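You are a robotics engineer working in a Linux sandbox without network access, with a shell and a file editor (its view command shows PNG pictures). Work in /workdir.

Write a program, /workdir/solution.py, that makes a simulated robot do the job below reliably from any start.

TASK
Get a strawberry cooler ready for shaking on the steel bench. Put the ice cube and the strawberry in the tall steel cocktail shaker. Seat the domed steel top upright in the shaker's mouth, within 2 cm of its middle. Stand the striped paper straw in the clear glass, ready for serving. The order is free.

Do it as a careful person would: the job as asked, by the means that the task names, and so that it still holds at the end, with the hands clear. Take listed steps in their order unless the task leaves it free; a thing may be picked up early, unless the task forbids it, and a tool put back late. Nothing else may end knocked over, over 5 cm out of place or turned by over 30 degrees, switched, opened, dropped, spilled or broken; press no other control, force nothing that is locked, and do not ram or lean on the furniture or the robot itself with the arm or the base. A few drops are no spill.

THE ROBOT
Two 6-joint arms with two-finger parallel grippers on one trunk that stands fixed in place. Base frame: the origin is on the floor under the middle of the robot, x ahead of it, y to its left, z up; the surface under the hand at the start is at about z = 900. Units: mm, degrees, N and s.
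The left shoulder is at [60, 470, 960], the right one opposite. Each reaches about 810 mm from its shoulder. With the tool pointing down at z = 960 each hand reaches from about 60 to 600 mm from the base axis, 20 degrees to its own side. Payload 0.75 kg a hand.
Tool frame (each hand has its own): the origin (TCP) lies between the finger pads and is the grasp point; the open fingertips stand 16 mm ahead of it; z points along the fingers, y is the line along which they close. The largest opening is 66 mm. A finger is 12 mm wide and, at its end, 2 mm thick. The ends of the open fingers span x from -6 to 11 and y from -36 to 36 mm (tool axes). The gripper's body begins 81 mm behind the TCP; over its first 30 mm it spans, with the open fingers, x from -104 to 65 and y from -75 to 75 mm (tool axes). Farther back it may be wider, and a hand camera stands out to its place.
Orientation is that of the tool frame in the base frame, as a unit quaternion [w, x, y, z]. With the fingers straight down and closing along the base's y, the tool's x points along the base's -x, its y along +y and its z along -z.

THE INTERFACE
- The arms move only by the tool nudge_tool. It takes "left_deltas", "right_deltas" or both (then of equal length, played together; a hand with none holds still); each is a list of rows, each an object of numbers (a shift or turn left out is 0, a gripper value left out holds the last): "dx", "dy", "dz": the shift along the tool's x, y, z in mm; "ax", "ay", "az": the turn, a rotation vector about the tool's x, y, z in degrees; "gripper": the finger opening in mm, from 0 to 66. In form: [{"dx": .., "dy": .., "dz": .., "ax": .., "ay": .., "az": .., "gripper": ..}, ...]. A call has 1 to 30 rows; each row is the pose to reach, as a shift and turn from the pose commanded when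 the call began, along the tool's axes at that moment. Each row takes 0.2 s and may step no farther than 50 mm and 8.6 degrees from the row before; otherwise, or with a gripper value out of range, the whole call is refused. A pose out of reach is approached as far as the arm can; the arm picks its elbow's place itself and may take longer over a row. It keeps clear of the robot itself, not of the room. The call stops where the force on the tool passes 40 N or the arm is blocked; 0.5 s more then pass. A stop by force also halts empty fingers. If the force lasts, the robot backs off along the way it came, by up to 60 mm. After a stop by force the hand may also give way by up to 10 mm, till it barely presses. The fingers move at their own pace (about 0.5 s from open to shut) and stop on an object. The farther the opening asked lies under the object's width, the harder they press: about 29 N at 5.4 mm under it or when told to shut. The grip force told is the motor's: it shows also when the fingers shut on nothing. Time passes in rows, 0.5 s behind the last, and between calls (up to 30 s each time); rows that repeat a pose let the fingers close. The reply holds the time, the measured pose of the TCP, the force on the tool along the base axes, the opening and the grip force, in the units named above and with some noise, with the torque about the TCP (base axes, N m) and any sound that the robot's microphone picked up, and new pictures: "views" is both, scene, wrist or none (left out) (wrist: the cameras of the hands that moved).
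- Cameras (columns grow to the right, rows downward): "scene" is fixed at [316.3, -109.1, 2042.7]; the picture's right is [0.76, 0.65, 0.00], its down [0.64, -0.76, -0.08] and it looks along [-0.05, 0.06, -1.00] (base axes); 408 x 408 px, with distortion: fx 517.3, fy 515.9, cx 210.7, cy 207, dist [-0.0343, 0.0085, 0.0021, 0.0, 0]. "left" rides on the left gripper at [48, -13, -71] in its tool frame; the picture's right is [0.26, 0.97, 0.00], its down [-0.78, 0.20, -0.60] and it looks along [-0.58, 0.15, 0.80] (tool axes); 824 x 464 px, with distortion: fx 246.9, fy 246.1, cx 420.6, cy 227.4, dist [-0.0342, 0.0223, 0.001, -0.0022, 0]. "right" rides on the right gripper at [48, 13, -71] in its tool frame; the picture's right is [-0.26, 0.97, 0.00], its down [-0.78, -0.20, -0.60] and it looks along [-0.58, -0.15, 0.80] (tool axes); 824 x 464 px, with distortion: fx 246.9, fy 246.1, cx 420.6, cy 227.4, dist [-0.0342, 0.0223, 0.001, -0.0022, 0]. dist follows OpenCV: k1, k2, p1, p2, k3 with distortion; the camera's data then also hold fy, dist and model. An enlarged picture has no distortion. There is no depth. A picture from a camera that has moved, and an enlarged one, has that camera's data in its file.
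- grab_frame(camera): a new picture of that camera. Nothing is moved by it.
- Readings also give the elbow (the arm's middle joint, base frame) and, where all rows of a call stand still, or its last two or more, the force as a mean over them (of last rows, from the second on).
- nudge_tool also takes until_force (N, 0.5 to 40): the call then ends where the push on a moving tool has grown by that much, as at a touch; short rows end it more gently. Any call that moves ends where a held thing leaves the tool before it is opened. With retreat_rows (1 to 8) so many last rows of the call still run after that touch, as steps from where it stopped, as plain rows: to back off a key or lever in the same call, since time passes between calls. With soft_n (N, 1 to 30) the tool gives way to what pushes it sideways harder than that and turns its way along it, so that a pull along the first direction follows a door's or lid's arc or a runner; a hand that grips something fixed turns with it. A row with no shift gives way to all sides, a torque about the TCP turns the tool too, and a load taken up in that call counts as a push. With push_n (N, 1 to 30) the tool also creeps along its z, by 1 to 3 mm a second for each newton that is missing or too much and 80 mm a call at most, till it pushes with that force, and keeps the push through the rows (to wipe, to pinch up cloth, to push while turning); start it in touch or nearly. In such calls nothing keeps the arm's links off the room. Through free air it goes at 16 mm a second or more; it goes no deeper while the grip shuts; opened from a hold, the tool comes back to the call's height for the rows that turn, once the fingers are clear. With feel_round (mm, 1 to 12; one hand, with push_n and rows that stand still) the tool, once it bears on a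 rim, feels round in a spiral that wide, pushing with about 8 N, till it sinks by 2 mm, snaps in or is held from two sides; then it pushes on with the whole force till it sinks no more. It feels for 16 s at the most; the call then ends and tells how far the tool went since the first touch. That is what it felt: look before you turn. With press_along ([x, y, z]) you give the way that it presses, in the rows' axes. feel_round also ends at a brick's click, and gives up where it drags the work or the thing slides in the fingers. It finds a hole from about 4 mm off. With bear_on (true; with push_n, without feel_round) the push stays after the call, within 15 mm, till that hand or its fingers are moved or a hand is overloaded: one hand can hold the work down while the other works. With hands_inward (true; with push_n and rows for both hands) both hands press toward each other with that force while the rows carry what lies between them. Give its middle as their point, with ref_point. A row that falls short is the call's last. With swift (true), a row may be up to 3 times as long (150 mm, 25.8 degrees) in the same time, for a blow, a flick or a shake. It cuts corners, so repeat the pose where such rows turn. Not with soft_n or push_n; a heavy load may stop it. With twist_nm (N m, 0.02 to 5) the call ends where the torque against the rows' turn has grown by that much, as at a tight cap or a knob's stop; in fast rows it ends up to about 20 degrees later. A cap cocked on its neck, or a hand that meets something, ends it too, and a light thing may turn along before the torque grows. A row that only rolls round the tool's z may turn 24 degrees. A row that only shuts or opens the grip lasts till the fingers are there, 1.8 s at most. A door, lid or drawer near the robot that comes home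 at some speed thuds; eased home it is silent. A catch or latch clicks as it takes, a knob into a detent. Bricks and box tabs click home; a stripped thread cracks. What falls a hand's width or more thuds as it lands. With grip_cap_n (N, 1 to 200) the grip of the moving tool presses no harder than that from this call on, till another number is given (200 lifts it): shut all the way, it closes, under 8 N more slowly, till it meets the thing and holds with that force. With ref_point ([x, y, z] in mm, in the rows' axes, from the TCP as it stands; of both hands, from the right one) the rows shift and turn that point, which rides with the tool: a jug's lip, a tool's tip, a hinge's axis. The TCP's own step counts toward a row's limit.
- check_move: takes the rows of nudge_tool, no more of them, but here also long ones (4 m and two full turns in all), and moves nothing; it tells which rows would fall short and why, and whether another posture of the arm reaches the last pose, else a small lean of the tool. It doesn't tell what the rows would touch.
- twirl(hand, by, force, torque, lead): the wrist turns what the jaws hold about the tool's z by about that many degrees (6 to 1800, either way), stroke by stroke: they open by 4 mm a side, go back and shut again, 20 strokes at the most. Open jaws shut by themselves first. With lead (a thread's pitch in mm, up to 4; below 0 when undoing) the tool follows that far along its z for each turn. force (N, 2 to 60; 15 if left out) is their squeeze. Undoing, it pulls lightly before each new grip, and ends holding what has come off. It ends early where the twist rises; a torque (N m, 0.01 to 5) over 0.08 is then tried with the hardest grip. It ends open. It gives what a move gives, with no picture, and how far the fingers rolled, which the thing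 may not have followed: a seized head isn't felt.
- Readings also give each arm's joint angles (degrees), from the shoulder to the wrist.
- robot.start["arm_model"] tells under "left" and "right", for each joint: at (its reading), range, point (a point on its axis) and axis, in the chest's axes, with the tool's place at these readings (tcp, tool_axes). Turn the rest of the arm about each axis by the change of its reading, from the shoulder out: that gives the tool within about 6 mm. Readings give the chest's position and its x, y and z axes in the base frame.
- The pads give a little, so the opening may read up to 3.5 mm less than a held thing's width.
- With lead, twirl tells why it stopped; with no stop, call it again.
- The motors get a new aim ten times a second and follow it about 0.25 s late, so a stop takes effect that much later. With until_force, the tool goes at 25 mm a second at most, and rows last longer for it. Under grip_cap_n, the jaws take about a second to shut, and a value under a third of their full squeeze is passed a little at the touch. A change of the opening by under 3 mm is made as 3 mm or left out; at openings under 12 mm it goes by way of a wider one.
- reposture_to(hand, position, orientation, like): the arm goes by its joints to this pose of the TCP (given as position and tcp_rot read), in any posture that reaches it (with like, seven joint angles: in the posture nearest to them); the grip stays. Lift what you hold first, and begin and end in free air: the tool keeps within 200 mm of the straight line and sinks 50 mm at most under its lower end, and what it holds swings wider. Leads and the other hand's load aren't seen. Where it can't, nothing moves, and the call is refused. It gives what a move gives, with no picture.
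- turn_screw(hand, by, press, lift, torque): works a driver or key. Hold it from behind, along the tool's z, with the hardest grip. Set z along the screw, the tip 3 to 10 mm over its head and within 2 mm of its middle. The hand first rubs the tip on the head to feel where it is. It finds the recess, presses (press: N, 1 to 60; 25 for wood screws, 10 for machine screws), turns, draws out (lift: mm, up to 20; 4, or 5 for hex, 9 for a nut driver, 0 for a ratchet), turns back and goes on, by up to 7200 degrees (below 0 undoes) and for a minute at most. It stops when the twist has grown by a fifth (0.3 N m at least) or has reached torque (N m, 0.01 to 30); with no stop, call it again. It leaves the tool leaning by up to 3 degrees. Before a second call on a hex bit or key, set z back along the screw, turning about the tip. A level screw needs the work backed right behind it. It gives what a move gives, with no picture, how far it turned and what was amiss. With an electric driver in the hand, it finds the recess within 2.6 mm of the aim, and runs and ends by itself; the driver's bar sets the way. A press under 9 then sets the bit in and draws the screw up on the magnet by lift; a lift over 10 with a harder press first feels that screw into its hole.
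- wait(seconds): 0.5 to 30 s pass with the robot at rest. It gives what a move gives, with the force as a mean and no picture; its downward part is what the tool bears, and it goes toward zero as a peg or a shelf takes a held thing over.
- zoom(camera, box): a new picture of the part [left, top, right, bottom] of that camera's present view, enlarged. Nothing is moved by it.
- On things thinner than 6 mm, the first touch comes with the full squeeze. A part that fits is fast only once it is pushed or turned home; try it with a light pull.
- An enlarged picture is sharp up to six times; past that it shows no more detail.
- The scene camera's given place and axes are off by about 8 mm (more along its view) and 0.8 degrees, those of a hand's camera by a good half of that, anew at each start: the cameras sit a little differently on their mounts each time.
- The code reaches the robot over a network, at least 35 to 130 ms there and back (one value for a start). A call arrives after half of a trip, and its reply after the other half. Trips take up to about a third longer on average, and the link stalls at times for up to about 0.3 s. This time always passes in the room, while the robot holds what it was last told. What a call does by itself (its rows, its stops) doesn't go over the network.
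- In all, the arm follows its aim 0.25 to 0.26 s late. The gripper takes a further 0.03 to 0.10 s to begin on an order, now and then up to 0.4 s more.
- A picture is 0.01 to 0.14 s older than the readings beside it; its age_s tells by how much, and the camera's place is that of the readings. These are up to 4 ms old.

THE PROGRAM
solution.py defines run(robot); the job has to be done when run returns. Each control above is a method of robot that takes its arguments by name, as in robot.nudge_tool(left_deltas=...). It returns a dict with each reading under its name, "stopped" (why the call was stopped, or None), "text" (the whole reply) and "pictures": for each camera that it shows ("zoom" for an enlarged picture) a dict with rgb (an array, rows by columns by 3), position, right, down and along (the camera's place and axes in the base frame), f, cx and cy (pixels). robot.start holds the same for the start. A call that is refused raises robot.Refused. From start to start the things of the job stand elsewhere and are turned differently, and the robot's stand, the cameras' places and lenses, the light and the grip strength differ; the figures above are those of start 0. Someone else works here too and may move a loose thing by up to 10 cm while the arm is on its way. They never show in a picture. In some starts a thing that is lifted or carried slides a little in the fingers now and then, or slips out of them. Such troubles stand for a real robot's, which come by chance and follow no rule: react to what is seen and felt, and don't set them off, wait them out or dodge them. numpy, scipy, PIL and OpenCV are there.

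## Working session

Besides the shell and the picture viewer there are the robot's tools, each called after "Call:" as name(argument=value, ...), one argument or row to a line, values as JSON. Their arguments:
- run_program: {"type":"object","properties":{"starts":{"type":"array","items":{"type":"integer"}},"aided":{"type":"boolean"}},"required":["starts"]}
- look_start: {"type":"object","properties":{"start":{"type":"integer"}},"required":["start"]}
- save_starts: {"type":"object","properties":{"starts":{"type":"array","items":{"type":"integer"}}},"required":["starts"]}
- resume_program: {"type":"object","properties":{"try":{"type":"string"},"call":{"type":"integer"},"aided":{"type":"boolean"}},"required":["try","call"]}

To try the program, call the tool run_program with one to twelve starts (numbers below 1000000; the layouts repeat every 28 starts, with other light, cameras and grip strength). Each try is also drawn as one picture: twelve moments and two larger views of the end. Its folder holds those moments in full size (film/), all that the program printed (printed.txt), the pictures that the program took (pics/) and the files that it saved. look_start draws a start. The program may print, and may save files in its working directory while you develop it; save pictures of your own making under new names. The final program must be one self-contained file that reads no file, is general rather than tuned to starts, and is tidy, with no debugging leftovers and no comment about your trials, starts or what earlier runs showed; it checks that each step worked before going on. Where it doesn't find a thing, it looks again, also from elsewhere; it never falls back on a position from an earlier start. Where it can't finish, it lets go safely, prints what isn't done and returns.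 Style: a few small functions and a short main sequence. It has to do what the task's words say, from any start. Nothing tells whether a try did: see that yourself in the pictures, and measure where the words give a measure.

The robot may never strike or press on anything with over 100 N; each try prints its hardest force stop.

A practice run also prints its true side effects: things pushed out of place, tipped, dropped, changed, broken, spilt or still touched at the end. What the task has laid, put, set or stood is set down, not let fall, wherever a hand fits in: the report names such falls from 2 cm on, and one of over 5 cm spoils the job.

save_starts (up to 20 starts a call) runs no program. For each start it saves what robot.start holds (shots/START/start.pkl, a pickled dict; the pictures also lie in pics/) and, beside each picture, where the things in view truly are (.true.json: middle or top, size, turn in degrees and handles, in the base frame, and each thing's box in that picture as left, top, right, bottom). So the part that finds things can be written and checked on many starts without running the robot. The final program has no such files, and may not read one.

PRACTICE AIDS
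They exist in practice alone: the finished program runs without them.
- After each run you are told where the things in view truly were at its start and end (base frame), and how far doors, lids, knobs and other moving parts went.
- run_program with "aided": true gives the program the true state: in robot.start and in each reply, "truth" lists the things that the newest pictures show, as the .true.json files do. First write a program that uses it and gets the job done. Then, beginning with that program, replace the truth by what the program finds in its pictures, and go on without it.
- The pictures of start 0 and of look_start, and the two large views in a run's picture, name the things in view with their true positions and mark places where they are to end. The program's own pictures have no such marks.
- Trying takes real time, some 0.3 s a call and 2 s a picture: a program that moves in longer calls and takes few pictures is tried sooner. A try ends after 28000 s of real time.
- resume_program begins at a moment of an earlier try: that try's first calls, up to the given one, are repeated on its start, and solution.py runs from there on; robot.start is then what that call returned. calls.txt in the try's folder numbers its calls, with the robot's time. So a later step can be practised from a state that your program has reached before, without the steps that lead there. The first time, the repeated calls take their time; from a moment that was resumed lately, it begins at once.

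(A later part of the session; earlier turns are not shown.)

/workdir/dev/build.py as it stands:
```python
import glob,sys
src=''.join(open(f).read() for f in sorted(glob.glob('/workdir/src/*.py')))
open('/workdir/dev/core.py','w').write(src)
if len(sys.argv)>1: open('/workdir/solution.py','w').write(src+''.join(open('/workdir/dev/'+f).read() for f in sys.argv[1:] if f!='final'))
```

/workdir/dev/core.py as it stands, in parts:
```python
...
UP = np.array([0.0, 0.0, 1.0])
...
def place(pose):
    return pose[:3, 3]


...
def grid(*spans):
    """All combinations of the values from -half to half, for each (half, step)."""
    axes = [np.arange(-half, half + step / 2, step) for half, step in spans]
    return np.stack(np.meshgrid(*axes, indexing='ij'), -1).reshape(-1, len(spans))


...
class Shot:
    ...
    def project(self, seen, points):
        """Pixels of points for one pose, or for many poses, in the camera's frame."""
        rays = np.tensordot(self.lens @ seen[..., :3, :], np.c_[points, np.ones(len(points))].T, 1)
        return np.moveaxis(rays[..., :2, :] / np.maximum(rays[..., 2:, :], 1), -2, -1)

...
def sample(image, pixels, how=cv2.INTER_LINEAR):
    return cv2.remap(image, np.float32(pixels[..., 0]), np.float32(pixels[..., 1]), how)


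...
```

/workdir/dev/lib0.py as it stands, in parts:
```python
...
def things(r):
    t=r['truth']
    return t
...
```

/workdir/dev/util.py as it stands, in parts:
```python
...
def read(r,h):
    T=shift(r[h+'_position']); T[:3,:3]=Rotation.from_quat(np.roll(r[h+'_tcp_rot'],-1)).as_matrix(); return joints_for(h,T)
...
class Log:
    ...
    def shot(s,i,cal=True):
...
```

```bash
cd /workdir && cat src/f_steps.py
```

```text
# ---------------------------------------------------------------- planning

def tilt_of(pose):
    return angle_between(pose[:3, 2], UP)


def pinches(point, in_tool, headings, leans):
    """Tool poses that have a place between the fingers at a point."""
    return [tool_at(point, towards, lean) @ shift(-in_tool) for towards, lean in product(headings, leans)]


def awkwardness(arm, risk, tools):
    """The worst risk of some tool poses, and a cost for fingers that point across the arm."""
    across = angle_between(tools[0][:3, 2] * [1, 1, 0], (place(tools[0]) - shoulder(arm.side)) * [1, 1, 0])
    return (across / 25) ** 2 + max(risk(joints_for(arm.side, tool)) for tool in tools)


def grasps(bench, arm, name, tools, opening):
    """For each tool pose, the cost and the stops of getting there along the fingers."""
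    risk = bench.risk(arm, opening, name)
    for tool in tools:
        stops = [backed(tool, distance) for distance in (130, 55, 15, 0)]
        yield awkwardness(arm, risk, stops + [backed(tool, 90), lifted(tool, 40)]), (arm, stops, opening)


def releases(bench, arm):
    """The costs and stops of bringing the fingertips down into the shaker's mouth; deeper is better."""
    risk = bench.risk(arm, 38, 'shaker')
    for depth, lean, towards in product((19, 12, 5, -2), range(10, 61, 5), -SIDES[arm.side] * np.arange(-10, 91, 10)):
        tool, = pinches(bench.mouth + apply(turn(UP * towards), [13, 0, -depth]), TIPS, [towards], [lean])
        points = apply(tool, FINGER + [0, 19, 0]) - bench.mouth
        gap = np.maximum(RADII['shaker'] - 1 - norm(points[:, :2], axis=1), points[:, 2]).min()
        stops = [backed(lifted(tool, depth + 40), 80), lifted(tool, depth + 40), tool]
        yield awkwardness(arm, risk, stops) + dislike(3 * gap) - depth + lean / 5, (arm, stops, None)


def settings(bench, arm, held, poses, rise):
    """The costs of setting a load down from some way above, at one of some poses turned about the vertical."""
    risk = bench.risk(arm, 66, 'straw')
    for (spot, attitude), angle in product(poses, range(0, 360, 10)):
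        pose = shift(spot) @ turn(UP * angle) @ attitude
        yield awkwardness(arm, risk, [lifted(pose, up) @ inv(held) for up in (0, rise)]), pose


def stands(bench, arm, held):
    """The costs of standing the straw in the middle of the glass, leaning a little towards the rim."""
    floor = place(bench.things['glass']) + UP * 14
    return settings(bench, arm, held, [(floor, turn([0, tilt, 0]) @ shift(UP * -100)) for tilt in (165, 195)], 115)


def plan_release(bench, _):
    return cheapest((option for arm in bench.arms if arm.load for option in releases(bench, arm)), 'into the shaker')


def plan_morsel(bench, name):
    pose, options = bench.things[name], []
    for arm in bench.arms:
        onward = min(cost for cost, _ in releases(bench, arm))
        for skew, lean in product(range(-40, 41, 10), range(10, 51, 5)):
            tools = pinches(place(pose) + UP * 12.5, TIPS, heading(pose[:, 0]) + skew + np.arange(0, 360, 90), [lean])
            extra = onward + (lean / 10 - 2) ** 2 + (name == 'ice') * (skew / 5) ** 4
            options += [(cost + extra, way) for cost, way in grasps(bench, arm, name, tools, 42 if name == 'ice' else 46)]
    return cheapest(options, f'to the {name}')


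def plan_top(bench, name):
    options = []
    for arm, lean in product(bench.arms, range(25, 81, 5)):
        seats = pinches(bench.mouth + UP * CAP, PADS, range(-90, 91, 10), [lean])
        onward = min(cost for cost, _ in grasps(bench, arm, name, seats, 66)) + (lean / 10 - 3.5) ** 2
        tools = pinches(apply(bench.things[name], UP * CAP), PADS, range(-120, 121, 10), [lean])
        options += [(cost + onward, way) for cost, way in grasps(bench, arm, name, tools, 66)]
    return cheapest(options, 'to the top')


def both_ways(straw):
    return straw, straw @ turn([180, 0, 0])


def plan_straw(bench, name):
    """The straw is taken by one end, best where it juts over the edge and the fingers can reach well round it."""
    options = []
    for arm, straw, (about, lean) in product(bench.arms, both_ways(bench.things[name]),
                                             ((0, 45), (0, 33), (0, 15), (0, 0), (180, 0), (180, 15))):
        end = apply(straw, UP * -STRAW_GRIP)
        tool, = pinches(end, UP * 12, [heading(straw[:, 2]) + about], [lean])
        extra = 60 * (arm.side == 'right')
        if bench.overhang(end) < 10:
            tool, extra = lifted(tool, BENCH + 1.3 - apply(tool, FINGER)[:, 2].min()), extra + 100
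        extra += min(cost for cost, _ in stands(bench, arm, inv(tool) @ straw))
        options += [(cost + extra, way) for cost, way in grasps(bench, arm, name, [tool], 30)]
    return cheapest(options, 'to the straw')


# ---------------------------------------------------------------- taking and letting go

def may_hold(arm):
    least, most = WIDTHS[arm.load]
    return least < arm.opening < most


def check_hold(arm, squeeze=0.35):
    if not may_hold(arm) or arm.squeeze < squeeze:
        raise Trouble(f'the {arm.load} is not firmly in the fingers')


def take(bench, arm, name):
    """Notes that the shut fingers have a thing, lifts it a little and checks the hold."""
    arm.load, arm.held, arm.taken_at = name, inv(arm.tool) @ bench.things.pop(name), arm.tool
    for rise in (12, 40):
        check_hold(arm)
        arm.move(lifted(arm.taken_at, rise))
    check_hold(arm)


def let_go(bench):
    """Sets back whatever a hand may still hold, and opens that hand."""
    for arm in bench.arms:
        if arm.load:
            if may_hold(arm):
                bench.park(bench.other(arm))
                bench.travel(arm, lifted(arm.taken_at, 40))
                arm.move(lifted(arm.taken_at, 1), 2)
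            arm.grip(min(arm.opening + 20, 66))
            bench.lose(arm.load)
            arm.load = None
            arm.move(backed(arm.tool, 60))
            arm.grip(66)


# ---------------------------------------------------------------- the ice and the strawberry

def shows(name, colours):
    """Whether a good part of these colours is brighter (the ice) or redder (the strawberry) than the rest."""
    tint = colours @ {'ice': (1.5, 1.5, 1.5), 'strawberry': (8, -8, 0)}[name]
    return np.percentile(tint, 95) - np.median(tint) > 1


def put_in_shaker(name, bench):
    arm = bench.approach(name, plan_morsel, 'shaker')
    arm.grip(0, 10 if name == 'ice' else 3)
    take(bench, arm, name)
    bench.approach('shaker', plan_release)
    check_hold(arm)
    arm.grip(arm.opening + 8)
    arm.load = None
    arm.move(lifted(arm.tool, bench.mouth[2] + 45 - arm.tool[2, 3]))
    arm.grip(66)
    if not shows(name, bench.look_inside(arm)):
        raise Trouble(f'the {name} was not seen in the shaker')


# ---------------------------------------------------------------- the top

def sight_mouth(bench, watcher, top):
    """The pose of the top, which is expected at a pose over the shaker; None unless both are seen."""
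    shots = bench.observe(watcher, bench.mouth + UP * 18, 85)
    bench.things['shaker'] = pinpoint('shaker', shots, shift(bench.mouth - UP * HEIGHTS['shaker']), 16, 0, 0).pose
    sighting = pinpoint('top', shots, top, 12, 10, 9)
    return sighting.pose if bench.confirm('shaker', shots) and sighting.margin > -0.05 else None


def line_up(bench, arm):
    """Holds the top upright just over the mouth, as the other hand sees it; gives its pose on the rim."""
    for attempt in range(6):
        bench.locate('shaker')
        seat = cheapest(settings(bench, arm, arm.held, [(bench.mouth, np.eye(4))], 30), 'onto the shaker')
        bench.travel(arm, lifted(seat, 25) @ inv(arm.held))
        arm.move(lifted(seat, 16) @ inv(arm.held), 2)
        top = sight_mouth(bench, bench.other(arm), arm.tool @ arm.held)
        check_hold(arm)
        if top is not None:
            arm.held = inv(arm.tool) @ top
            if tilt_of(top) < 3 + attempt / 2:
                return shift(bench.mouth - place(seat)) @ seat
    raise Trouble('the top was not seen upright over the shaker')


def push_in(arm, tool):
    """Lowers the top from a tool pose with it on the rim; it presses only while the top sinks. Gives the depth."""
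    arm.move(lifted(tool, 9), 1.5)
    arm.move(lifted(tool, 4), 0.9)
    for aim in range(0, 25, 4):
        depth = aim - arm.press(lifted(tool, -aim))
        if aim >= 8 and (depth < 1.5 or arm.force > 33 or PLUG - 1 < depth < aim - 5):
            break
    arm.ease_off()
    return depth


def check_seated(bench, watcher):
    for _ in range(3):
        bench.locate('shaker')
        seat = bench.standing['top']
        top = sight_mouth(bench, watcher, seat)
        if top is None:
            continue
        if tilt_of(top) < 3.5 and norm(place(top) - place(bench.standing['top'])) < 5:
            return
        bench.things['top'], bench.closed = top, False
        raise Trouble('the top is not right down in the mouth')
    raise Trouble('the top was not seen on the shaker')


def seat_top(bench):
    arm = bench.approach('top', plan_top, 'shaker')
    arm.grip(0)
    bench.closed = False
    take(bench, arm, 'top')
    for _ in range(8):
        if push_in(arm, line_up(bench, arm) @ inv(arm.held)) > 0.6 * PLUG:
            break
        arm.move(lifted(arm.tool, 20))
    else:
        raise Trouble('the top did not go into the mouth')
    arm.grip(66)
    arm.load, bench.closed = None, True
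    arm.move(backed(arm.tool, 70))
    check_seated(bench, bench.other(arm))


# ---------------------------------------------------------------- the straw

def nip(arm):
    """Shuts the fingers just onto the straw, which a full squeeze would crush.

    Their least step is about 4 mm, so they are first set to the opening from which that step ends in a light grip.
    """
    wide, ready = 18.2, 11.25
    for _ in range(25):
        arm.grip(wide, 3)
        arm.settle(1.3)
        arm.grip(np.clip(arm.opening - 7, 10.5, 12), 3)
        miss = arm.opening - ready
        wide = np.clip(wide - miss / 2, 16.5, 19.5)
        if abs(miss) < 0.37:
            arm.grip(arm.opening - 3.65, 3)
            if arm.squeeze > 1.7:
                return
            ready = max(ready - 0.15, 10.9)
    raise Trouble('the fingers found no hold on the straw')


def sight_straw(shots, poses):
    straw = Sighting('straw', shots, likeliest('straw', shots, poses, 2.5)[1], (5, 5, 5, 5, 5, 5))
    if straw.margin < -0.1:
        raise Trouble('the straw is not where it should be')
    return straw.pose


def held_straws(arm):
    """The poses of a straw that may have swung and slid in the fingers."""
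    swings = turn(grid((24, 1.2), (24, 1.2), (0, 1)))[:, None] @ shift(grid((0, 1), (0, 1), (21, 3)) + UP * STRAW_GRIP)
    return arm.tool @ arm.held @ shift(UP * -STRAW_GRIP) @ swings.reshape(-1, 4, 4)


def leaning_straws(glass):
    """The poses of a straw that stands on the floor of the glass and leans on its rim."""
    tips = grid((24, 3), (24, 3), (0, 1)) + UP * 14
    rims = turn(np.outer(range(0, 360, 5), UP))[:, :3, :3] @ [31, 0, HEIGHTS['glass']]
    halfway = unit(unit(rims[:, None] - tips) + UP).reshape(-1, 3)
    return glass @ shift(np.tile(tips, (len(rims), 1))) @ turn(180 * halfway) @ shift(UP * 100)


def hang_over_glass(bench, arm):
    """Holds the straw over the glass, as the other hand sees it; gives its pose on the glass's floor."""
    for _ in range(4):
        bench.locate('glass')
        foot, stand = place(bench.things['glass']), cheapest(stands(bench, arm, arm.held), 'into the glass')
        bench.travel(arm, lifted(stand, 115) @ inv(arm.held))
        check_hold(arm)
        shots = bench.observe(bench.other(arm), foot + UP * 145, 140)
        arm.held = inv(arm.tool) @ sight_straw(shots, held_straws(arm))
        glass = bench.confirm('glass', shots)
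        if glass:
            return shift(place(glass.pose) - foot) @ stand
    raise Trouble('the glass did not stay in sight')


def stand_straw(bench):
    arm = bench.approach('straw', plan_straw, 'glass')
    nip(arm)
    bench.things['straw'] = min(both_ways(bench.things['straw']), key=lambda straw: (inv(straw) @ arm.tool)[2, 3])
    take(bench, arm, 'straw')
    check_hold(arm, 1)
    stand = hang_over_glass(bench, arm)
    for rise in (105, 20, 0):
        arm.move(lifted(stand, rise) @ inv(arm.held), 2)
    arm.grip(24, 3)
    arm.load, bench.things['straw'] = None, stand
    arm.move(lifted(arm.tool, 60))
    arm.grip(66)
    shots = bench.observe(bench.other(arm), place(stand), 110)
    del bench.things['straw']
    bench.things['straw'] = sight_straw(shots, leaning_straws(bench.things['glass']))


# ---------------------------------------------------------------- the job

def attempt(bench, step, tries):
    """Whether a step works within some tries; before each, the hands let go of what they hold."""
    for _ in range(tries):
        try:
            let_go(bench)
            step(bench)
            return True
        except (Trouble, bench.robot.Refused) as trouble:
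            print(f'trouble: {trouble}')
    return False


def clear_hands(bench):
    for arm in bench.arms:
        bench.park(arm)


def run(robot):
    bench = Bench(robot)
    ready = attempt(bench, Bench.survey, 2)
    for task, step in (('put the ice cube in the shaker', partial(put_in_shaker, 'ice')),
                       ('put the strawberry in the shaker', partial(put_in_shaker, 'strawberry')),
                       ('seat the top', seat_top), ('stand the straw in the glass', stand_straw)):
        if not (ready and attempt(bench, step, 4)):
            print(f'not done: {task}')
    if not attempt(bench, clear_hands, 2):
        print('not done: take the hands clear')
```

```bash
cd /workdir && cat src/c_calib.py; ls dev; cat dev/util.py dev/trace.py dev/ed.py dev/exp.py dev/ev.sh dev/tr.sh; cat dev/fake.py; cat dev/t.py
```

```text
# ---------------------------------------------------------------- calibration

def errors_by_side(x):
    return dict(zip(SIDES, x[:24].reshape(2, 12)))


def views_with(shots, x):
    return {shot: shot.view_with(errors_by_side(x)[shot.side]) for shot in shots}


def rough_errors(shots, centre):
    """The errors of both arms that make the sightings in single pictures point at the same places."""
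    marks = ('strawberry', 'ice', 'shaker', 'top', 'glass')
    spots = {}
    for shot, name in product(shots, marks):
        sighting = find(name, [shot], centre, WORK_AREA, ANYHOW)
        if sighting.margin > 0.1:
            spots[shot, name] = middle(name, sighting.pose)
    if len(spots) < len(shots):
        raise Trouble('too little was seen of the things on the bench')
    guesses = {name: np.median([spot for (_, other), spot in spots.items() if other == name], 0) for _, name in spots}
    spread = np.array(ARM_SPREAD * 2 + (40, 40) * len(guesses))

    def misfit(x):
        views = views_with(shots, x)
        places = {name: middle(name, shift([*(guesses[name][:2] + step), BENCH]))
                  for name, step in zip(guesses, x[24:].reshape(-1, 2))}
        gaps = 200 * np.array([unit(apply(views[shot], places[name])) - unit(apply(shot.view, spot))
                               for (shot, name), spot in spots.items()])
        return np.r_[(gaps.T / (1 + (gaps ** 2).sum(1) / 4) ** 0.35).ravel(), x / spread]
    return least_squares(misfit, 0 * spread, x_scale=spread, method='lm').x[:24]


def fine_errors(shots, things, rough):
    """The errors of both arms that make the things' outlines fit all pictures at once."""
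    def poses(x):
        moved = {name: nudged(things[name], np.insert(step, 2, np.zeros(3)))
                 for name, step in zip(things, x[24:].reshape(-1, 3))}
        return {(shot, name): view @ moved[name] for shot, view in views_with(shots, x).items() for name in things}
    spread = ARM_SPREAD * 2 + (20, 20, 3) * len(things)
    return refine(poses, spread, np.r_[rough, np.zeros(3 * len(things))], (4, 2.5, 1.5, 1.2))[0]
a.png
build.py
cal.pkl
calls.py
core.py
e1.py
e2.py
e3.py
e4.py
e5.py
e6.py
e7.py
ed.py
ev.sh
exp.py
fake.py
fing.py
fitpose.py
force.py
hyst.py
inside.py
lag.py
lib0.py
lib1.py
logm.py
mont.py
o1.txt
o2.txt
ov1.py
plan.py
poses0.pkl
poses13.pkl
poses15.pkl
poses2.pkl
poses4.pkl
poses9.pkl
press.py
prof.py
r1.pkl
r2.pkl
regress.py
seat.py
shape.pkl
sheet.py
src_025
src_026
t.py
t1.py
t10.py
t11.py
t12.py
t2.py
t3.py
t4.py
t5.py
t6.py
t7.py
t8.py
t9.py
table.py
tips.py
tr.sh
trace.py
util.py
x1.py
import sys,pickle,json,time,os,glob; sys.path.insert(0,'/workdir/dev')
os.system('python3 /workdir/dev/build.py')
import core
from core import *
np.set_printoptions(suppress=True,linewidth=200,precision=1)
NAMES={'ice cube':'ice','cocktail shaker':'shaker','hulled strawberry':'strawberry','shaker top':'top','paper straw':'straw','water glass':'glass'}
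HALF={'ice':12,'shaker':71,'strawberry':16,'top':46.4,'glass':49}
def truth(lst):
    T={}
    for t in lst:
        n=NAMES.get(t['name'])
        if n=='straw': T[n]=shift(t['centre'])@turn(UP*(t['yaw']+90))@turn([0,90,0])
        elif n and 'centre' in t: T[n]=shift(t['centre']-UP*HALF[n])@turn(UP*t['yaw'])
        elif n: T.setdefault(n,shift(np.r_[t['top'][:2],900]))
    return T
def load(d):
    L=pickle.load(open(d+'/log.pkl','rb'))
    for e in L:
        for p in e[-1].get('pictures',{}).values():
            if p['rgb'].ndim<3: p['rgb']=cv2.imdecode(p['rgb'],1)
    return L
def read(r,h):
    T=shift(r[h+'_position']); T[:3,:3]=Rotation.from_quat(np.roll(r[h+'_tcp_rot'],-1)).as_matrix(); return joints_for(h,T)
def mkshot(r,src,pic=None):
    pic=pic or r['pictures'][src]
    s=Shot(pic,src,read(r,src),r[src+'_grip_width']) if src in SIDES else Shot(pic)
    s.rgb=cv2.undistort(pic['rgb'],s.lens,np.array(pic.get('dist',np.zeros(5)),float)); return s
def crop(shot,name,seen,size=240,reach=.7,label='',pad=1.35):
    m=Match(shot,name,seen,reach); P,n=outline(shot,name,seen,int(80*m.scale)); uv=shot.project(seen,P); c=(uv.min(0)+uv.max(0))/2; k=size/max(np.ptp(uv,axis=0).max()*pad,10)
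    A=np.array([[k,0,size/2-k*c[0]],[0,k,size/2-k*c[1]]]); im=cv2.warpAffine(np.ascontiguousarray(shot.rgb[...,::-1]),A,(size,size),flags=cv2.INTER_CUBIC)
    m=Match(shot,name,seen,reach); ok={tuple(p) for p in m.points}
    for p,u in zip(P,uv): cv2.circle(im,tuple(((u*k+A[:,2])*16).clip(-1e6,1e6).astype(int).tolist()),14,(0,255,0) if tuple(p) in ok else (255,0,255),-1,cv2.LINE_AA,4)
    cv2.putText(im,label+' %.2f/%.2f'%(m.found,m.visible),(2,12),0,.4,(0,255,255)); return im
def sheet(ims,cols,out='/workdir/dev/a.png'):
    ims=list(ims)
    while len(ims)%cols: ims.append(ims[0]*0)
    cv2.imwrite(out,np.vstack([np.hstack(ims[i:i+cols]) for i in range(0,len(ims),cols)]))
CAL=pickle.load(open('/workdir/dev/cal.pkl','rb'))
def olderr(s,h,shot):
    x=CAL[s,h]; R=shot.mount[:3,:3]; return np.r_[x[:6],R.T@x[9:],R.T@x[6:9]]
def views(s,cal=True,sel=slice(None)):
    L=load(f'/workdir/runs/005_start{s}'); T=truth(L[0][1]['truth']); out=[]
    for h in SIDES:
        for r in [r for t,r in L if t=='view' and h in r['pictures']][sel]:
            sh=mkshot(r,h); sh.T=truth(r['truth']); out.append(sh.correct(olderr(s,h,sh)) if cal else sh)
            for n in sh.T: T.setdefault(n,sh.T[n])
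    return out,T
class Log:
    def __init__(s,d):
        s.L=pickle.load(open((d if '/' in d else '/workdir/runs/'+d)+'/log.pkl','rb')); s.err=s.L['errors']; s.calls=s.L['calls']; s.n=len(s.L['shots'])
    def shot(s,i,cal=True):
        e=s.L['shots'][i]; pic=dict(e['pic']); pic['rgb']=cv2.imdecode(pic['rgb'],1)
        sh=Shot(pic,e['side'],e['joints'],e['opening']); sh.rgb=cv2.undistort(pic['rgb'],sh.lens,np.array(pic.get('dist',np.zeros(5)),float))
        sh.e=e; sh.things=e['things']; sh.truth=e['truth']; sh.T=truth(e['truth'].values()); sh.id=i
        if e['side'] and cal:
            sh.correct(s.err[e['side']])
            for side,tool,load,held,op in e['arms']:
                if side==e['side'] and load: sh.hide(sh.view@tool@held,surface(load))
        return sh


# ================================================================ development wrapper
import pickle, traceback, time, sys
np.set_printoptions(suppress=True, linewidth=200, precision=1)
_N={'ice cube':'ice','cocktail shaker':'shaker','hulled strawberry':'strawberry','shaker top':'top','paper straw':'straw','water glass':'glass'}
TRUE={}; TXT=[]; SHOTS=[]; ST={'n':0,'t':0}; CALLS=[]
def say(*a): TXT.append('[%d %.0fs] '%(ST['n'],ST['t'])+' '.join('%.2f'%x if isinstance(x,(float,np.floating)) else str(x) for x in a))
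class Rec:
    def __init__(s,r): s.r=r; s.start=r.start; s.Refused=r.Refused; s.see(r.start)
    def see(s,r):
        ST['t']=r.get('time',ST['t'])
        for t in r.get('truth',[]):
            n=_N.get(t['name'])
            if n and 'centre' in t:
                if n in TRUE and norm(np.subtract(TRUE[n]['centre'],t['centre']))>2.5 and n not in[a.load for a in ST['b'].arms]: say('  truth moved',n,TRUE[n]['centre'],t['centre'],t['tilt'])
                TRUE[n]=t
        for l in r.get('text','').split('\n'):
            if 'heard' in l: say('  ',l)
        if r.get('stopped'): say('STOP',r['stopped'])
    def __getattr__(s,k):
        def f(**kw):
            ST['n']+=1; r=getattr(s.r,k)(**kw); s.see(r); CALLS.append((k,kw,{a:b for a,b in r.items() if a!='pictures'})); return r
        return f
def wrap(o,name,after):
    f=o[name] if isinstance(o,dict) else getattr(o,name)
    def g(*a,**k):
        r=f(*a,**k); after(r,*a,**k); return r
    o.__setitem__(name,g) if isinstance(o,dict) else setattr(o,name,g)
def err(n,pose): return apply(ST.get('gauge',np.eye(4)),middle(n,pose))-TRUE[n]['centre'] if n in TRUE else middle(n,pose)
def tl(t): return '%s h%.0f l%.0f'%(place(t).round(),heading(t[:,2]),angle_between(t[:3,2],-UP))
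def _shot(r,s,pic,side=None,joints=None,opening=None):
    s.id=len(SHOTS); SHOTS.append(dict(pic=dict(pic,rgb=cv2.imencode('.jpg',pic['rgb'],[cv2.IMWRITE_JPEG_QUALITY,97,cv2.IMWRITE_JPEG_SAMPLING_FACTOR,cv2.IMWRITE_JPEG_SAMPLING_FACTOR_444])[1]),side=side,joints=joints,opening=opening,truth=dict(TRUE),call=ST['n'],things=dict(ST['b'].things),arms=[(a.side,a.tool,a.load,a.held,a.opening) for a in ST['b'].arms]))
wrap(Shot,'__init__',_shot)
wrap(Bench,'__init__',lambda r,b,robot:ST.update(b=b))
wrap(Bench,'find',lambda r,b,n,shots:say('find',n,[s.id for s in shots][-3:],'score',r.score,'vis',r.visible,'err',err(n,r.pose)))
_confirm=Bench.confirm
def _cf(b,n,shots):
    r=Sighting(n,shots,b.things[n],IN_PLACE,(2.5,1.5,1)); x=_confirm(b,n,shots)
    if not x or sys._getframe(1).f_code.co_name!='review': say('confirm' if x else 'LOST',n,[s.id for s in shots],'score',r.score,'vis',r.visible,'err',err(n,r.pose))
    return x
Bench.confirm=_cf
wrap(Arm,'press',lambda r,a,t:say('press',tl(t),'off',place(a.tool)-place(t),CALLS[-1][2][a.side+'_ft_force'],rel()))
wrap(globals(),'shows',lambda r,n,c:say('shows',n,len(SHOTS)-1,r,*[np.percentile(t,95)-np.median(t) for t in (c@(1.5,1.5,1.5),c@(8,-8,0))]))
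def _slid(r,a,*x,**k):
    if a.load in TRUE and any(_N.get(t['name'])==a.load for t in CALLS[-1][2].get('truth',[])):
        e=err(a.load,a.tool@a.held)
        if norm(e-ST.get('slid'+a.load,0))>3.5: say('  SLID',a.load,-e,'in tool',-e@a.tool[:3,:3],'tilt',TRUE[a.load]['tilt'],'grip',a.opening,a.squeeze); ST['slid'+a.load]=e
wrap(Arm,'nudge',_slid)
def rel(): return 'true %s tilts %s %s'%(np.subtract(TRUE['top']['centre'],TRUE['shaker']['centre']),TRUE['top']['tilt'],TRUE['shaker']['tilt']) if 'top' in TRUE and 'shaker' in TRUE else ''
def _gauge(r,b):
    ns=[n for n in b.things if n in TRUE]; G=lambda x:shift([x[0],x[1],0])@turn(UP*x[2])
    if len(ns)>2: ST['gauge']=G(least_squares(lambda x:np.ravel([apply(G(x),middle(n,b.things[n]))-TRUE[n]['centre'] for n in ns]),np.zeros(3),loss='cauchy',f_scale=3).x)
wrap(Bench,'survey',_gauge)
wrap(Bench,'survey',lambda r,b:say('survey',*[a.errors for a in b.arms],*['%s %s'%(n,err(n,p)[:2]) for n,p in b.things.items()]))
wrap(Arm,'grip',lambda r,a,o,*x,**k:say('grip',a.side,o,'->',a.opening,a.squeeze))
wrap(Arm,'move',lambda r,a,t,*x,**k:say('move',a.side,tl(t),'off',place(a.tool)-place(t),CALLS[-1][2][a.side+'_ft_force']))
wrap(Bench,'travel',lambda r,b,a,t:b.things and say('travel',a.side,tl(t),'off',place(a.tool)-place(t),'cost',ST['cost']))
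_cheapest=cheapest
def cheapest(options,what):
    o=list(options); ST['cost']=float(min([x[0] for x in o],default=-1))
    if 'arm' not in what or ST['cost']>100: say('plan',what,ST['cost'])
    return _cheapest(o,what)
wrap(globals(),'pinpoint',lambda r,n,shots,*a:say('pinpoint',n,[s.id for s in shots],'score',r.score,place(r.pose),'tilt',np.degrees(r.pose[:2,2]),'err',err(n,r.pose),TRUE.get(n,{}).get('tilt')))
def _ss(r,shots,p):
    s=Sighting('straw',shots,r,(5,)*6,(1,)); say('sight_straw',[x.id for x in shots],'score',s.score,'vis',s.visible,place(r),'tilt',angle_between(r[:3,2],UP),'err',err('straw',r),TRUE.get('straw',{}).get('tilt'),'from guess',pose_to_step(inv(p[len(p)//2])@r))
wrap(globals(),'sight_straw',_ss)
wrap(Trouble,'__init__',lambda r,s,m:say('TROUBLE',m))
_run=run
def run(robot):
    t=time.time()
    try: _run(Rec(robot))
    except Exception: say(traceback.format_exc()); print(traceback.format_exc()[-600:])
    say('end; real',time.time()-t,'cpu',time.process_time())
    open('trace.txt','w').write('\n'.join(TXT)+'\n')
    pickle.dump(dict(start={k:v for k,v in robot.start.items() if k!='pictures'},shots=SHOTS,errors={a.side:a.errors for a in ST['b'].arms},frame=ST['b'].frame,calls=CALLS),open('log.pkl','wb'))
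def sub(p,*pairs):
    s=open(p).read()
    for a,b in pairs:
        assert s.count(a)==1,(p,a,s.count(a))
        s=s.replace(a,b)
    open(p,'w').write(s)
def between(p,a,b,new):
    s=open(p).read(); i=s.index(a); j=s.index(b,i) if b else len(s); open(p,'w').write(s[:i]+new+s[j:])
A,B,C,D,E,F=['/workdir/src/'+n+'.py' for n in ('a_geometry','b_vision','c_calib','d_arm','e_bench','f_steps')]
# python3 dev/exp.py body.py run:call:func ...   -> solution.py that restores the Bench of that moment and calls func(bench)
from util import *
states=[]
for a in sys.argv[2:]:
    run,call,fn=a.split(':'); L=Log(run); call=int(call)
    e=[e for e in L.L['shots'] if e['call']<=call+1][-1]; r=[c[2] for c in L.calls[:call] if 'left_position' in c[2]][-1]
    states.append(dict(key=r['left_position']+r['right_position'],fn=fn,errors={k:v.tolist() for k,v in L.err.items()},frame=L.L['frame'].tolist(),things={k:v.tolist() for k,v in e['things'].items()},
        loads={s:(l,h.tolist()) for s,t,l,h,o in e['arms'] if l}))
src=open('dev/core.py').read()+'\nSTATES=%r\n'%states+open('dev/'+sys.argv[1]).read()+'''
def run(robot):
    robot.start=dict(robot.start,**robot.wait(seconds=.5))
    s=min(STATES,key=lambda s:norm(np.subtract(s['key'],robot.start['left_position']+robot.start['right_position'])))
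    b=Bench(robot); b.frame=np.array(s['frame']); b.things={k:np.array(v) for k,v in s['things'].items()}; b.lost=set()
    for a in b.arms:
        a.errors=np.array(s['errors'][a.side])
        if a.side in s['loads']: a.load,a.held=s['loads'][a.side][0],np.array(s['loads'][a.side][1])
    robot.grab_frame(camera='scene'); _gauge(None,b)
    globals()[s['fn']](b)
'''+open('dev/trace.py').read()
open('solution.py','w').write(src)
# notable events of runs
for d in /workdir/runs/$1*; do echo "== $(basename $d)"; grep -E "${2:-LOST|TROUBLE|SLID|truth moved|STOP}" $d/trace.txt | grep -v "${3:-zzz}" | sed -E 's/ +/ /g; s/\.0([],])/\1/g; s/\[ /[/g' | cut -c1-120 | head -${4:-14}; done
awk -v a=$2 -v b=$3 '{n=substr($1,2)+0} n>=a&&n<=b' /workdir/runs/$1/trace.txt | cut -c1-${4:-135}
# kinematic dry run of the planner on all layouts (no vision)
from util import *
from t8 import LAY
class Fake:
    class Refused(Exception): pass
    def __init__(s,k):
        st=pickle.load(open(f'/workdir/shots/{k}/start.pkl','rb')); s.start=st; s.T={h:links(h,read(st,h))[1] for h in SIDES}; s.w=dict(left=66,right=66); s.t=0
    def nudge_tool(s,**kw):
        r=dict(stopped=None,text='')
        for h in SIDES:
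            rows=kw.get(h+'_deltas',[]); prev=np.eye(4)
            assert len(rows)<=30
            for row in rows:
                d=step_to_pose(np.array([row.get(k,0) for k in('dx','dy','dz','ax','ay','az')],float)); assert strides(prev,d,50,8.6)<1; prev=d; s.t+=.2
                if 'gripper' in row: s.w[h]=row['gripper'] or (45 if kw.get('grip_cap_n',200)>20 else 26)
            s.T[h]=s.T[h]@prev
            r.update({h+'_position':place(s.T[h]),h+'_tcp_rot':np.roll(Rotation.from_matrix(s.T[h][:3,:3]).as_quat(),1),h+'_grip_width':s.w[h],h+'_finger_force':2,h+'_ft_force':[0,0,0]})
        s.t+=.65; return r
class S:
    def __init__(s,p): s.pose=p; s.margin=.3; s.visible=3; s.score=.8
Arm.trail=lambda s,j:np.zeros((2,6)); Arm.look=lambda s,*a:None
Bench.confirm=lambda s,n,sh:S(s.things[n])
core.shows=lambda *a:True; core.sample=lambda *a:[0]; core.nip=lambda a:a.grip(7.5)
class FS:
    view=colour=0; project=lambda *a:np.zeros(2)
Arm.look=lambda s,*a:FS()
_f=Arm.follow; OUT={}
def fo(a,path):
    if a.load: OUT[a.load]=max(OUT.get(a.load,-99),*[round(B[0].overhang(middle(a.load,links(a.side,j)[1]@a.held))) for j in path])
    _f(a,path)
Arm.follow=fo
Bench.review=lambda *a:True
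core.pinpoint=lambda n,sh,g,*a:S(g); core.sight_straw=lambda sh,p:p[len(p)//2]; core.push_in=lambda a,t:(a.move(lifted(t,-10)),10)[1]
LOG=[]; _c=core.cheapest
def ch(o,w):
    o=list(o); c,v=min(o,key=lambda x:x[0])
    if w=='to look into the shaker': LOG.append('in:%.0f'%c)
    elif 'arm' not in w and w!='to look':
        t=v[1][-1] if isinstance(v,tuple) else v@inv([a for a in B[0].arms if a.load][0].held)
        LOG.append('%s%s:%.0f(h%.0f l%.0f)'%(w.split()[-1][-5:],'L' if isinstance(v,tuple) and v[0].side=='left' else '',c,heading(t[:,2]),angle_between(t[:3,2],-UP))+'e%.0f'%joints_for(v[0].side if isinstance(v,tuple) else [a for a in B[0].arms if a.load][0].side,t)[2]+('d%.0f'%(1042-apply(t,TIPS)[2]) if 'into the sh' in w else ''))
    elif w=='to look':
        if c>60: LOG.append('look!%.0f'%c)
    elif c>150: LOG.append('%s!%.0f'%(w.split()[-2][0],c))
    return _c(o,w)
core.cheapest=ch; B=[0]
def survey(b):
    B[0]=b; b.frame=frame_under(T0['straw'])
    LOG.append('%d shots'%len(list(b.look_round())))
    b.things=dict(T); b.lost=set(); LOG.append('[%.0fs]'%b.robot.t)
Bench.survey=survey
if __name__=='__main__':
  for k in map(int,sys.argv[1:]) if sys.argv[1:] else range(28):
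    T0=T=LAY[k]; LOG.clear(); r=Fake(k)
    try: core.run(r)
    except Trouble as e: print(e)
    print(k,' '.join(LOG),'%.0fs'%r.t,list(OUT.values())); OUT.clear()
from util import *
import collections
R=collections.defaultdict(list)
for d in sorted(glob.glob('/workdir/runs/037*')+glob.glob('/workdir/runs/026*')):
    L=Log(d); F=inv(frame_under(truth(L.L['start']['truth'])['straw'])); seen={}
    for k,kw,r in L.calls[:40]:
        for t in r.get('truth',[]):
            if 'centre' in t: seen.setdefault(t['name'],t)
    for n,t in seen.items(): R[n].append((apply(F,t['centre']),t,F))
for n,v in R.items():
    c=np.array([x[0] for x in v]); t,F=v[0][1:]; print(n,c.min(0).round(),c.max(0).round(),t['size'],[(k,x) for k,x in t.items() if 'handle' in k])
L=Log('037_start6'); ims=[L.shot(i).rgb[...,::-1] for i in (95,96,98,3)]
sheet([cv2.resize(i,(660,372),interpolation=cv2.INTER_AREA) for i in ims],2); print(apply(inv(L.L['frame']),[582,-358,946]))
```

```bash
cd /workdir && sed -i "s/t\['size'\]/t.get('size')/" dev/t.py && python3 dev/t.py
```

```text
ice cube [ -47. -313.   12.] [ 66. -37.  12.] [24.0, 24.0, 24.0] []
cocktail shaker [  71. -183.   71.] [149. -64.  71.] [84.0, 82.0, 142.0] []
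hulled strawberry [ -36. -187.   16.] [86. 43. 16.] [31.0, 31.0, 32.0] []
shaker top [   2. -386.   46.] [ 145. -208.   46.] [86.0, 84.0, 93.0] [('handles', [[447.0, -336.0, 977.0]])]
paper straw [-0. -0.  4.] [0. 0. 4.] [8.0, 8.0, 200.0] []
probe thermometer [111. 394.   9.] [117. 396.   9.] [34.0, 220.0, 18.0] []
mini oven door [ 274. -328.  144.] [ 279. -324.  144.] None [('handles', [[535.0, -337.0, 1138.0]])]
microwave door [224. 309. 151.] [229. 314. 151.] None [('handles', [[501.0, 139.0, 1051.0]])]
mini oven temperature dial [ 258. -549.  193.] [ 266. -544.  193.] None [('handles', [[556.0, -562.0, 1093.0]])]
water glass [29. 61. 49.] [142. 149.  49.] [76.0, 76.0, 98.0] []
mini oven timer dial [ 258. -549.   94.] [ 266. -544.   94.] None [('handles', [[556.0, -562.0, 994.0]])]
microwave time dial [201.  65. 157.] [203.  69. 157.] None [('handles', [[522.0, 53.0, 1057.0]])]
microwave stop button [210.  87.  50.] [212.  91.  50.] None [('handles', [[532.0, 75.0, 950.0]])]
microwave start button [210.  43.  50.] [212.  47.  50.] None [('handles', [[530.0, 31.0, 950.0]])]
microwave turntable [405. 300.  49.] [410. 307.  49.] None []
[ 221.6 -404.    46. ]
```

View /workdir/dev/a.png

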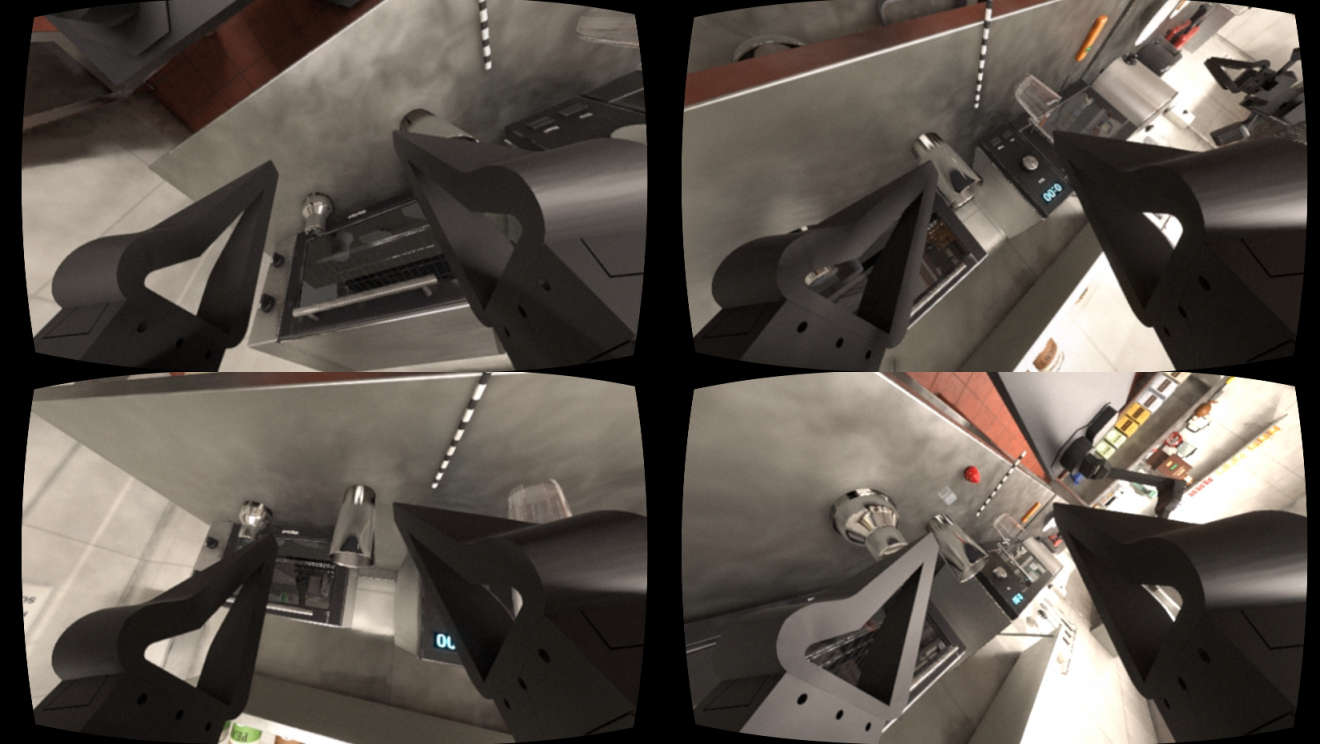

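```bash
cd /workdir && cat dev/inside.py; python3 dev/inside.py 037; grep -h "shows" runs/037*/trace.txt
```

```text
from util import *
import re
rows=[[],[]]
for d in sorted(glob.glob('/workdir/runs/%s*'%sys.argv[1])):
    L=Log(d); t=open(d+'/trace.txt').read()
    for k,n in enumerate(('ice','strawberry')):
        ids=re.findall(r'shows %s (\d+)'%n,t)
        if not ids: rows[k].append(np.zeros((160,160,3),np.uint8)); continue
        sh=L.shot(int(ids[0])); fl=place(sh.things['shaker'])+UP*15; c=sh.project(sh.view,[fl])[0]; k_=160/(110*sh.lens[0,0]/apply(sh.view,fl)[2])
        A=np.array([[k_,0,80-k_*c[0]],[0,k_,80-k_*c[1]]]); im=cv2.warpAffine(np.ascontiguousarray(sh.rgb[...,::-1]),A,(160,160))
        for a in np.arange(0,6.3,.3): cv2.circle(im,tuple((sh.project(sh.view,[fl+28*np.array([np.cos(a),np.sin(a),0])])[0]*k_+A[:,2]).astype(int).tolist()),0,(0,255,0))
        rows[k].append(im)
sheet(sum(rows,[]),len(rows[0]))
[68 178s] shows ice 25 True 2.91 0.09
[95 222s] shows strawberry 34 False 1.89 0.75
[66 172s] shows ice 25 True 3.22 0.16
[95 218s] shows strawberry 34 False 3.56 0.55
[66 172s] shows ice 25 True 3.05 0.10
[93 213s] shows strawberry 34 False 3.51 0.65
[64 170s] shows ice 25 True 3.03 0.09
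[92 219s] shows strawberry 34 False 3.50 0.64
[68 175s] shows ice 25 True 3.30 0.08
[103 236s] shows strawberry 34 False 3.59 0.63
[77 193s] shows ice 30 True 3.20 0.49
[117 268s] shows strawberry 43 False 3.72 0.67
[87 229s] shows ice 33 True 3.14 0.19
[113 270s] shows strawberry 42 False 3.38 0.49
[75 188s] shows ice 28 True 3.32 0.56
[106 235s] shows strawberry 37 False 2.96 0.82
```

View /workdir/dev/a.png

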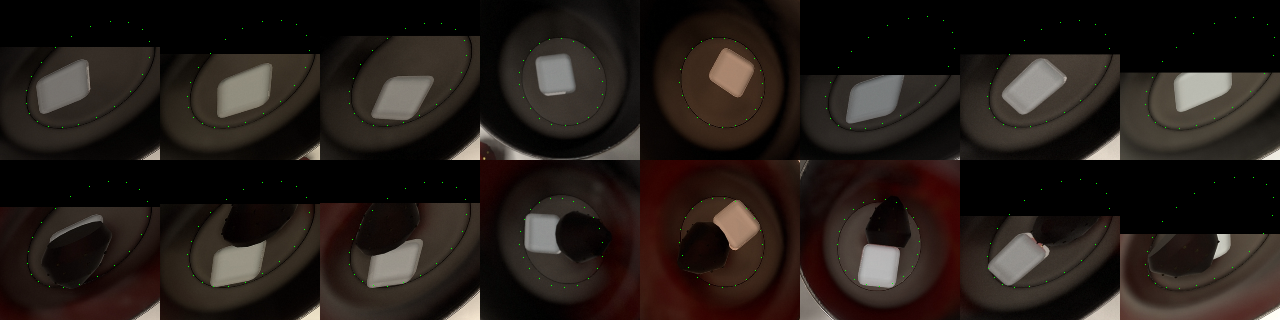

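```bash
cd /workdir && cp -r src dev/src_037 && grep -H "truth moved" runs/0[23]*/trace.txt | sed -E 's/runs.//; s/.trace.txt//; s/ +/ /g; s/\.0([],])/\1/g' | python3 -c "
import sys,re,numpy as np
seen=set()
for l in sys.stdin:
    m=re.search(r'start(\d+).*moved (\w+) \[(.*?)\] \[(.*?)\]',l); a,b=[np.array(eval(m[i])) for i in(3,4)]
    if abs(a[2]-b[2])<2 and np.linalg.norm(a-b)>30 and (m[1],m[2]) not in seen: seen.add((m[1],m[2])); print(l.strip(),np.linalg.norm(a-b).round())
"; cat > dev/t.py <<'E'
from util import *
import re
for d in sorted(glob.glob('/workdir/runs/037*')):
    L=Log(d); t=open(d+'/trace.txt').read(); o=[]
    for n in ('ice','strawberry'):
        sh=L.shot(int(re.findall(r'shows %s (\d+)'%n,t)[0])); fl=place(sh.things['shaker'])+UP*15
        disc=grid((28,1),(28,1),(0,1)); px=sh.project(sh.view,fl+disc[norm(disc,axis=1)<26])[None]
        l=sample(sh.light,px)[0][sample(sh.clear,px)[0]>0]; p=np.percentile(l,[6,50,94]); o+=[p[2]-p[1],p[1]-p[0],np.exp(p[1])-40]
    print(d[-7:],*['%.2f'%x for x in o])
E
python3 dev/t.py
```

```text
024_start0:[26 86s] truth moved shaker [448, -79, 971] [436, -129, 971] 0 51.0
025_start23:[90 169s] truth moved ice [590, -3, 916] [620, -26, 916] 0 38.0
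025_start23:[90 169s] truth moved shaker [581, -8, 971] [611, -31, 971] 0 38.0
026_start1:[234 472s] truth moved top [447, -336, 946] [427, -254, 946] 0 84.0
026_start23:[140 336s] truth moved straw [475, 56, 904] [527, 78, 904] 90 56.0
029_start11:[200 602s] truth moved straw [335, 82, 928] [335, 50, 928] 90 32.0
037_start12:[285 657s] truth moved straw [289, 21, 904] [383, -9, 904] 90 99.0
037_start14:[16 43s] truth moved shaker [418, -54, 971] [476, -124, 971] 0 91.0
037_start5:[82 206s] truth moved strawberry [304, -79, 916] [330, -125, 916] 0 53.0
037_start6:[47 166s] truth moved top [463, -260, 946] [507, -318, 946] 0 73.0
037_start8:[16 41s] truth moved shaker [518, -133, 971] [531, -220, 971] 0 88.0
start10 0.62 0.09 43.36 0.33 0.28 22.94
start12 0.68 0.07 50.09 0.76 0.69 46.46
start14 0.66 0.11 48.07 0.73 0.61 50.19
start17 0.66 0.08 53.96 0.76 0.65 46.59
start22 0.73 0.05 45.28 0.79 0.59 40.79
_start5 0.45 0.26 64.57 0.83 0.79 57.60
_start6 0.66 0.09 60.60 0.70 0.61 52.32
_start8 0.69 0.05 71.66 0.54 0.14 27.80
```

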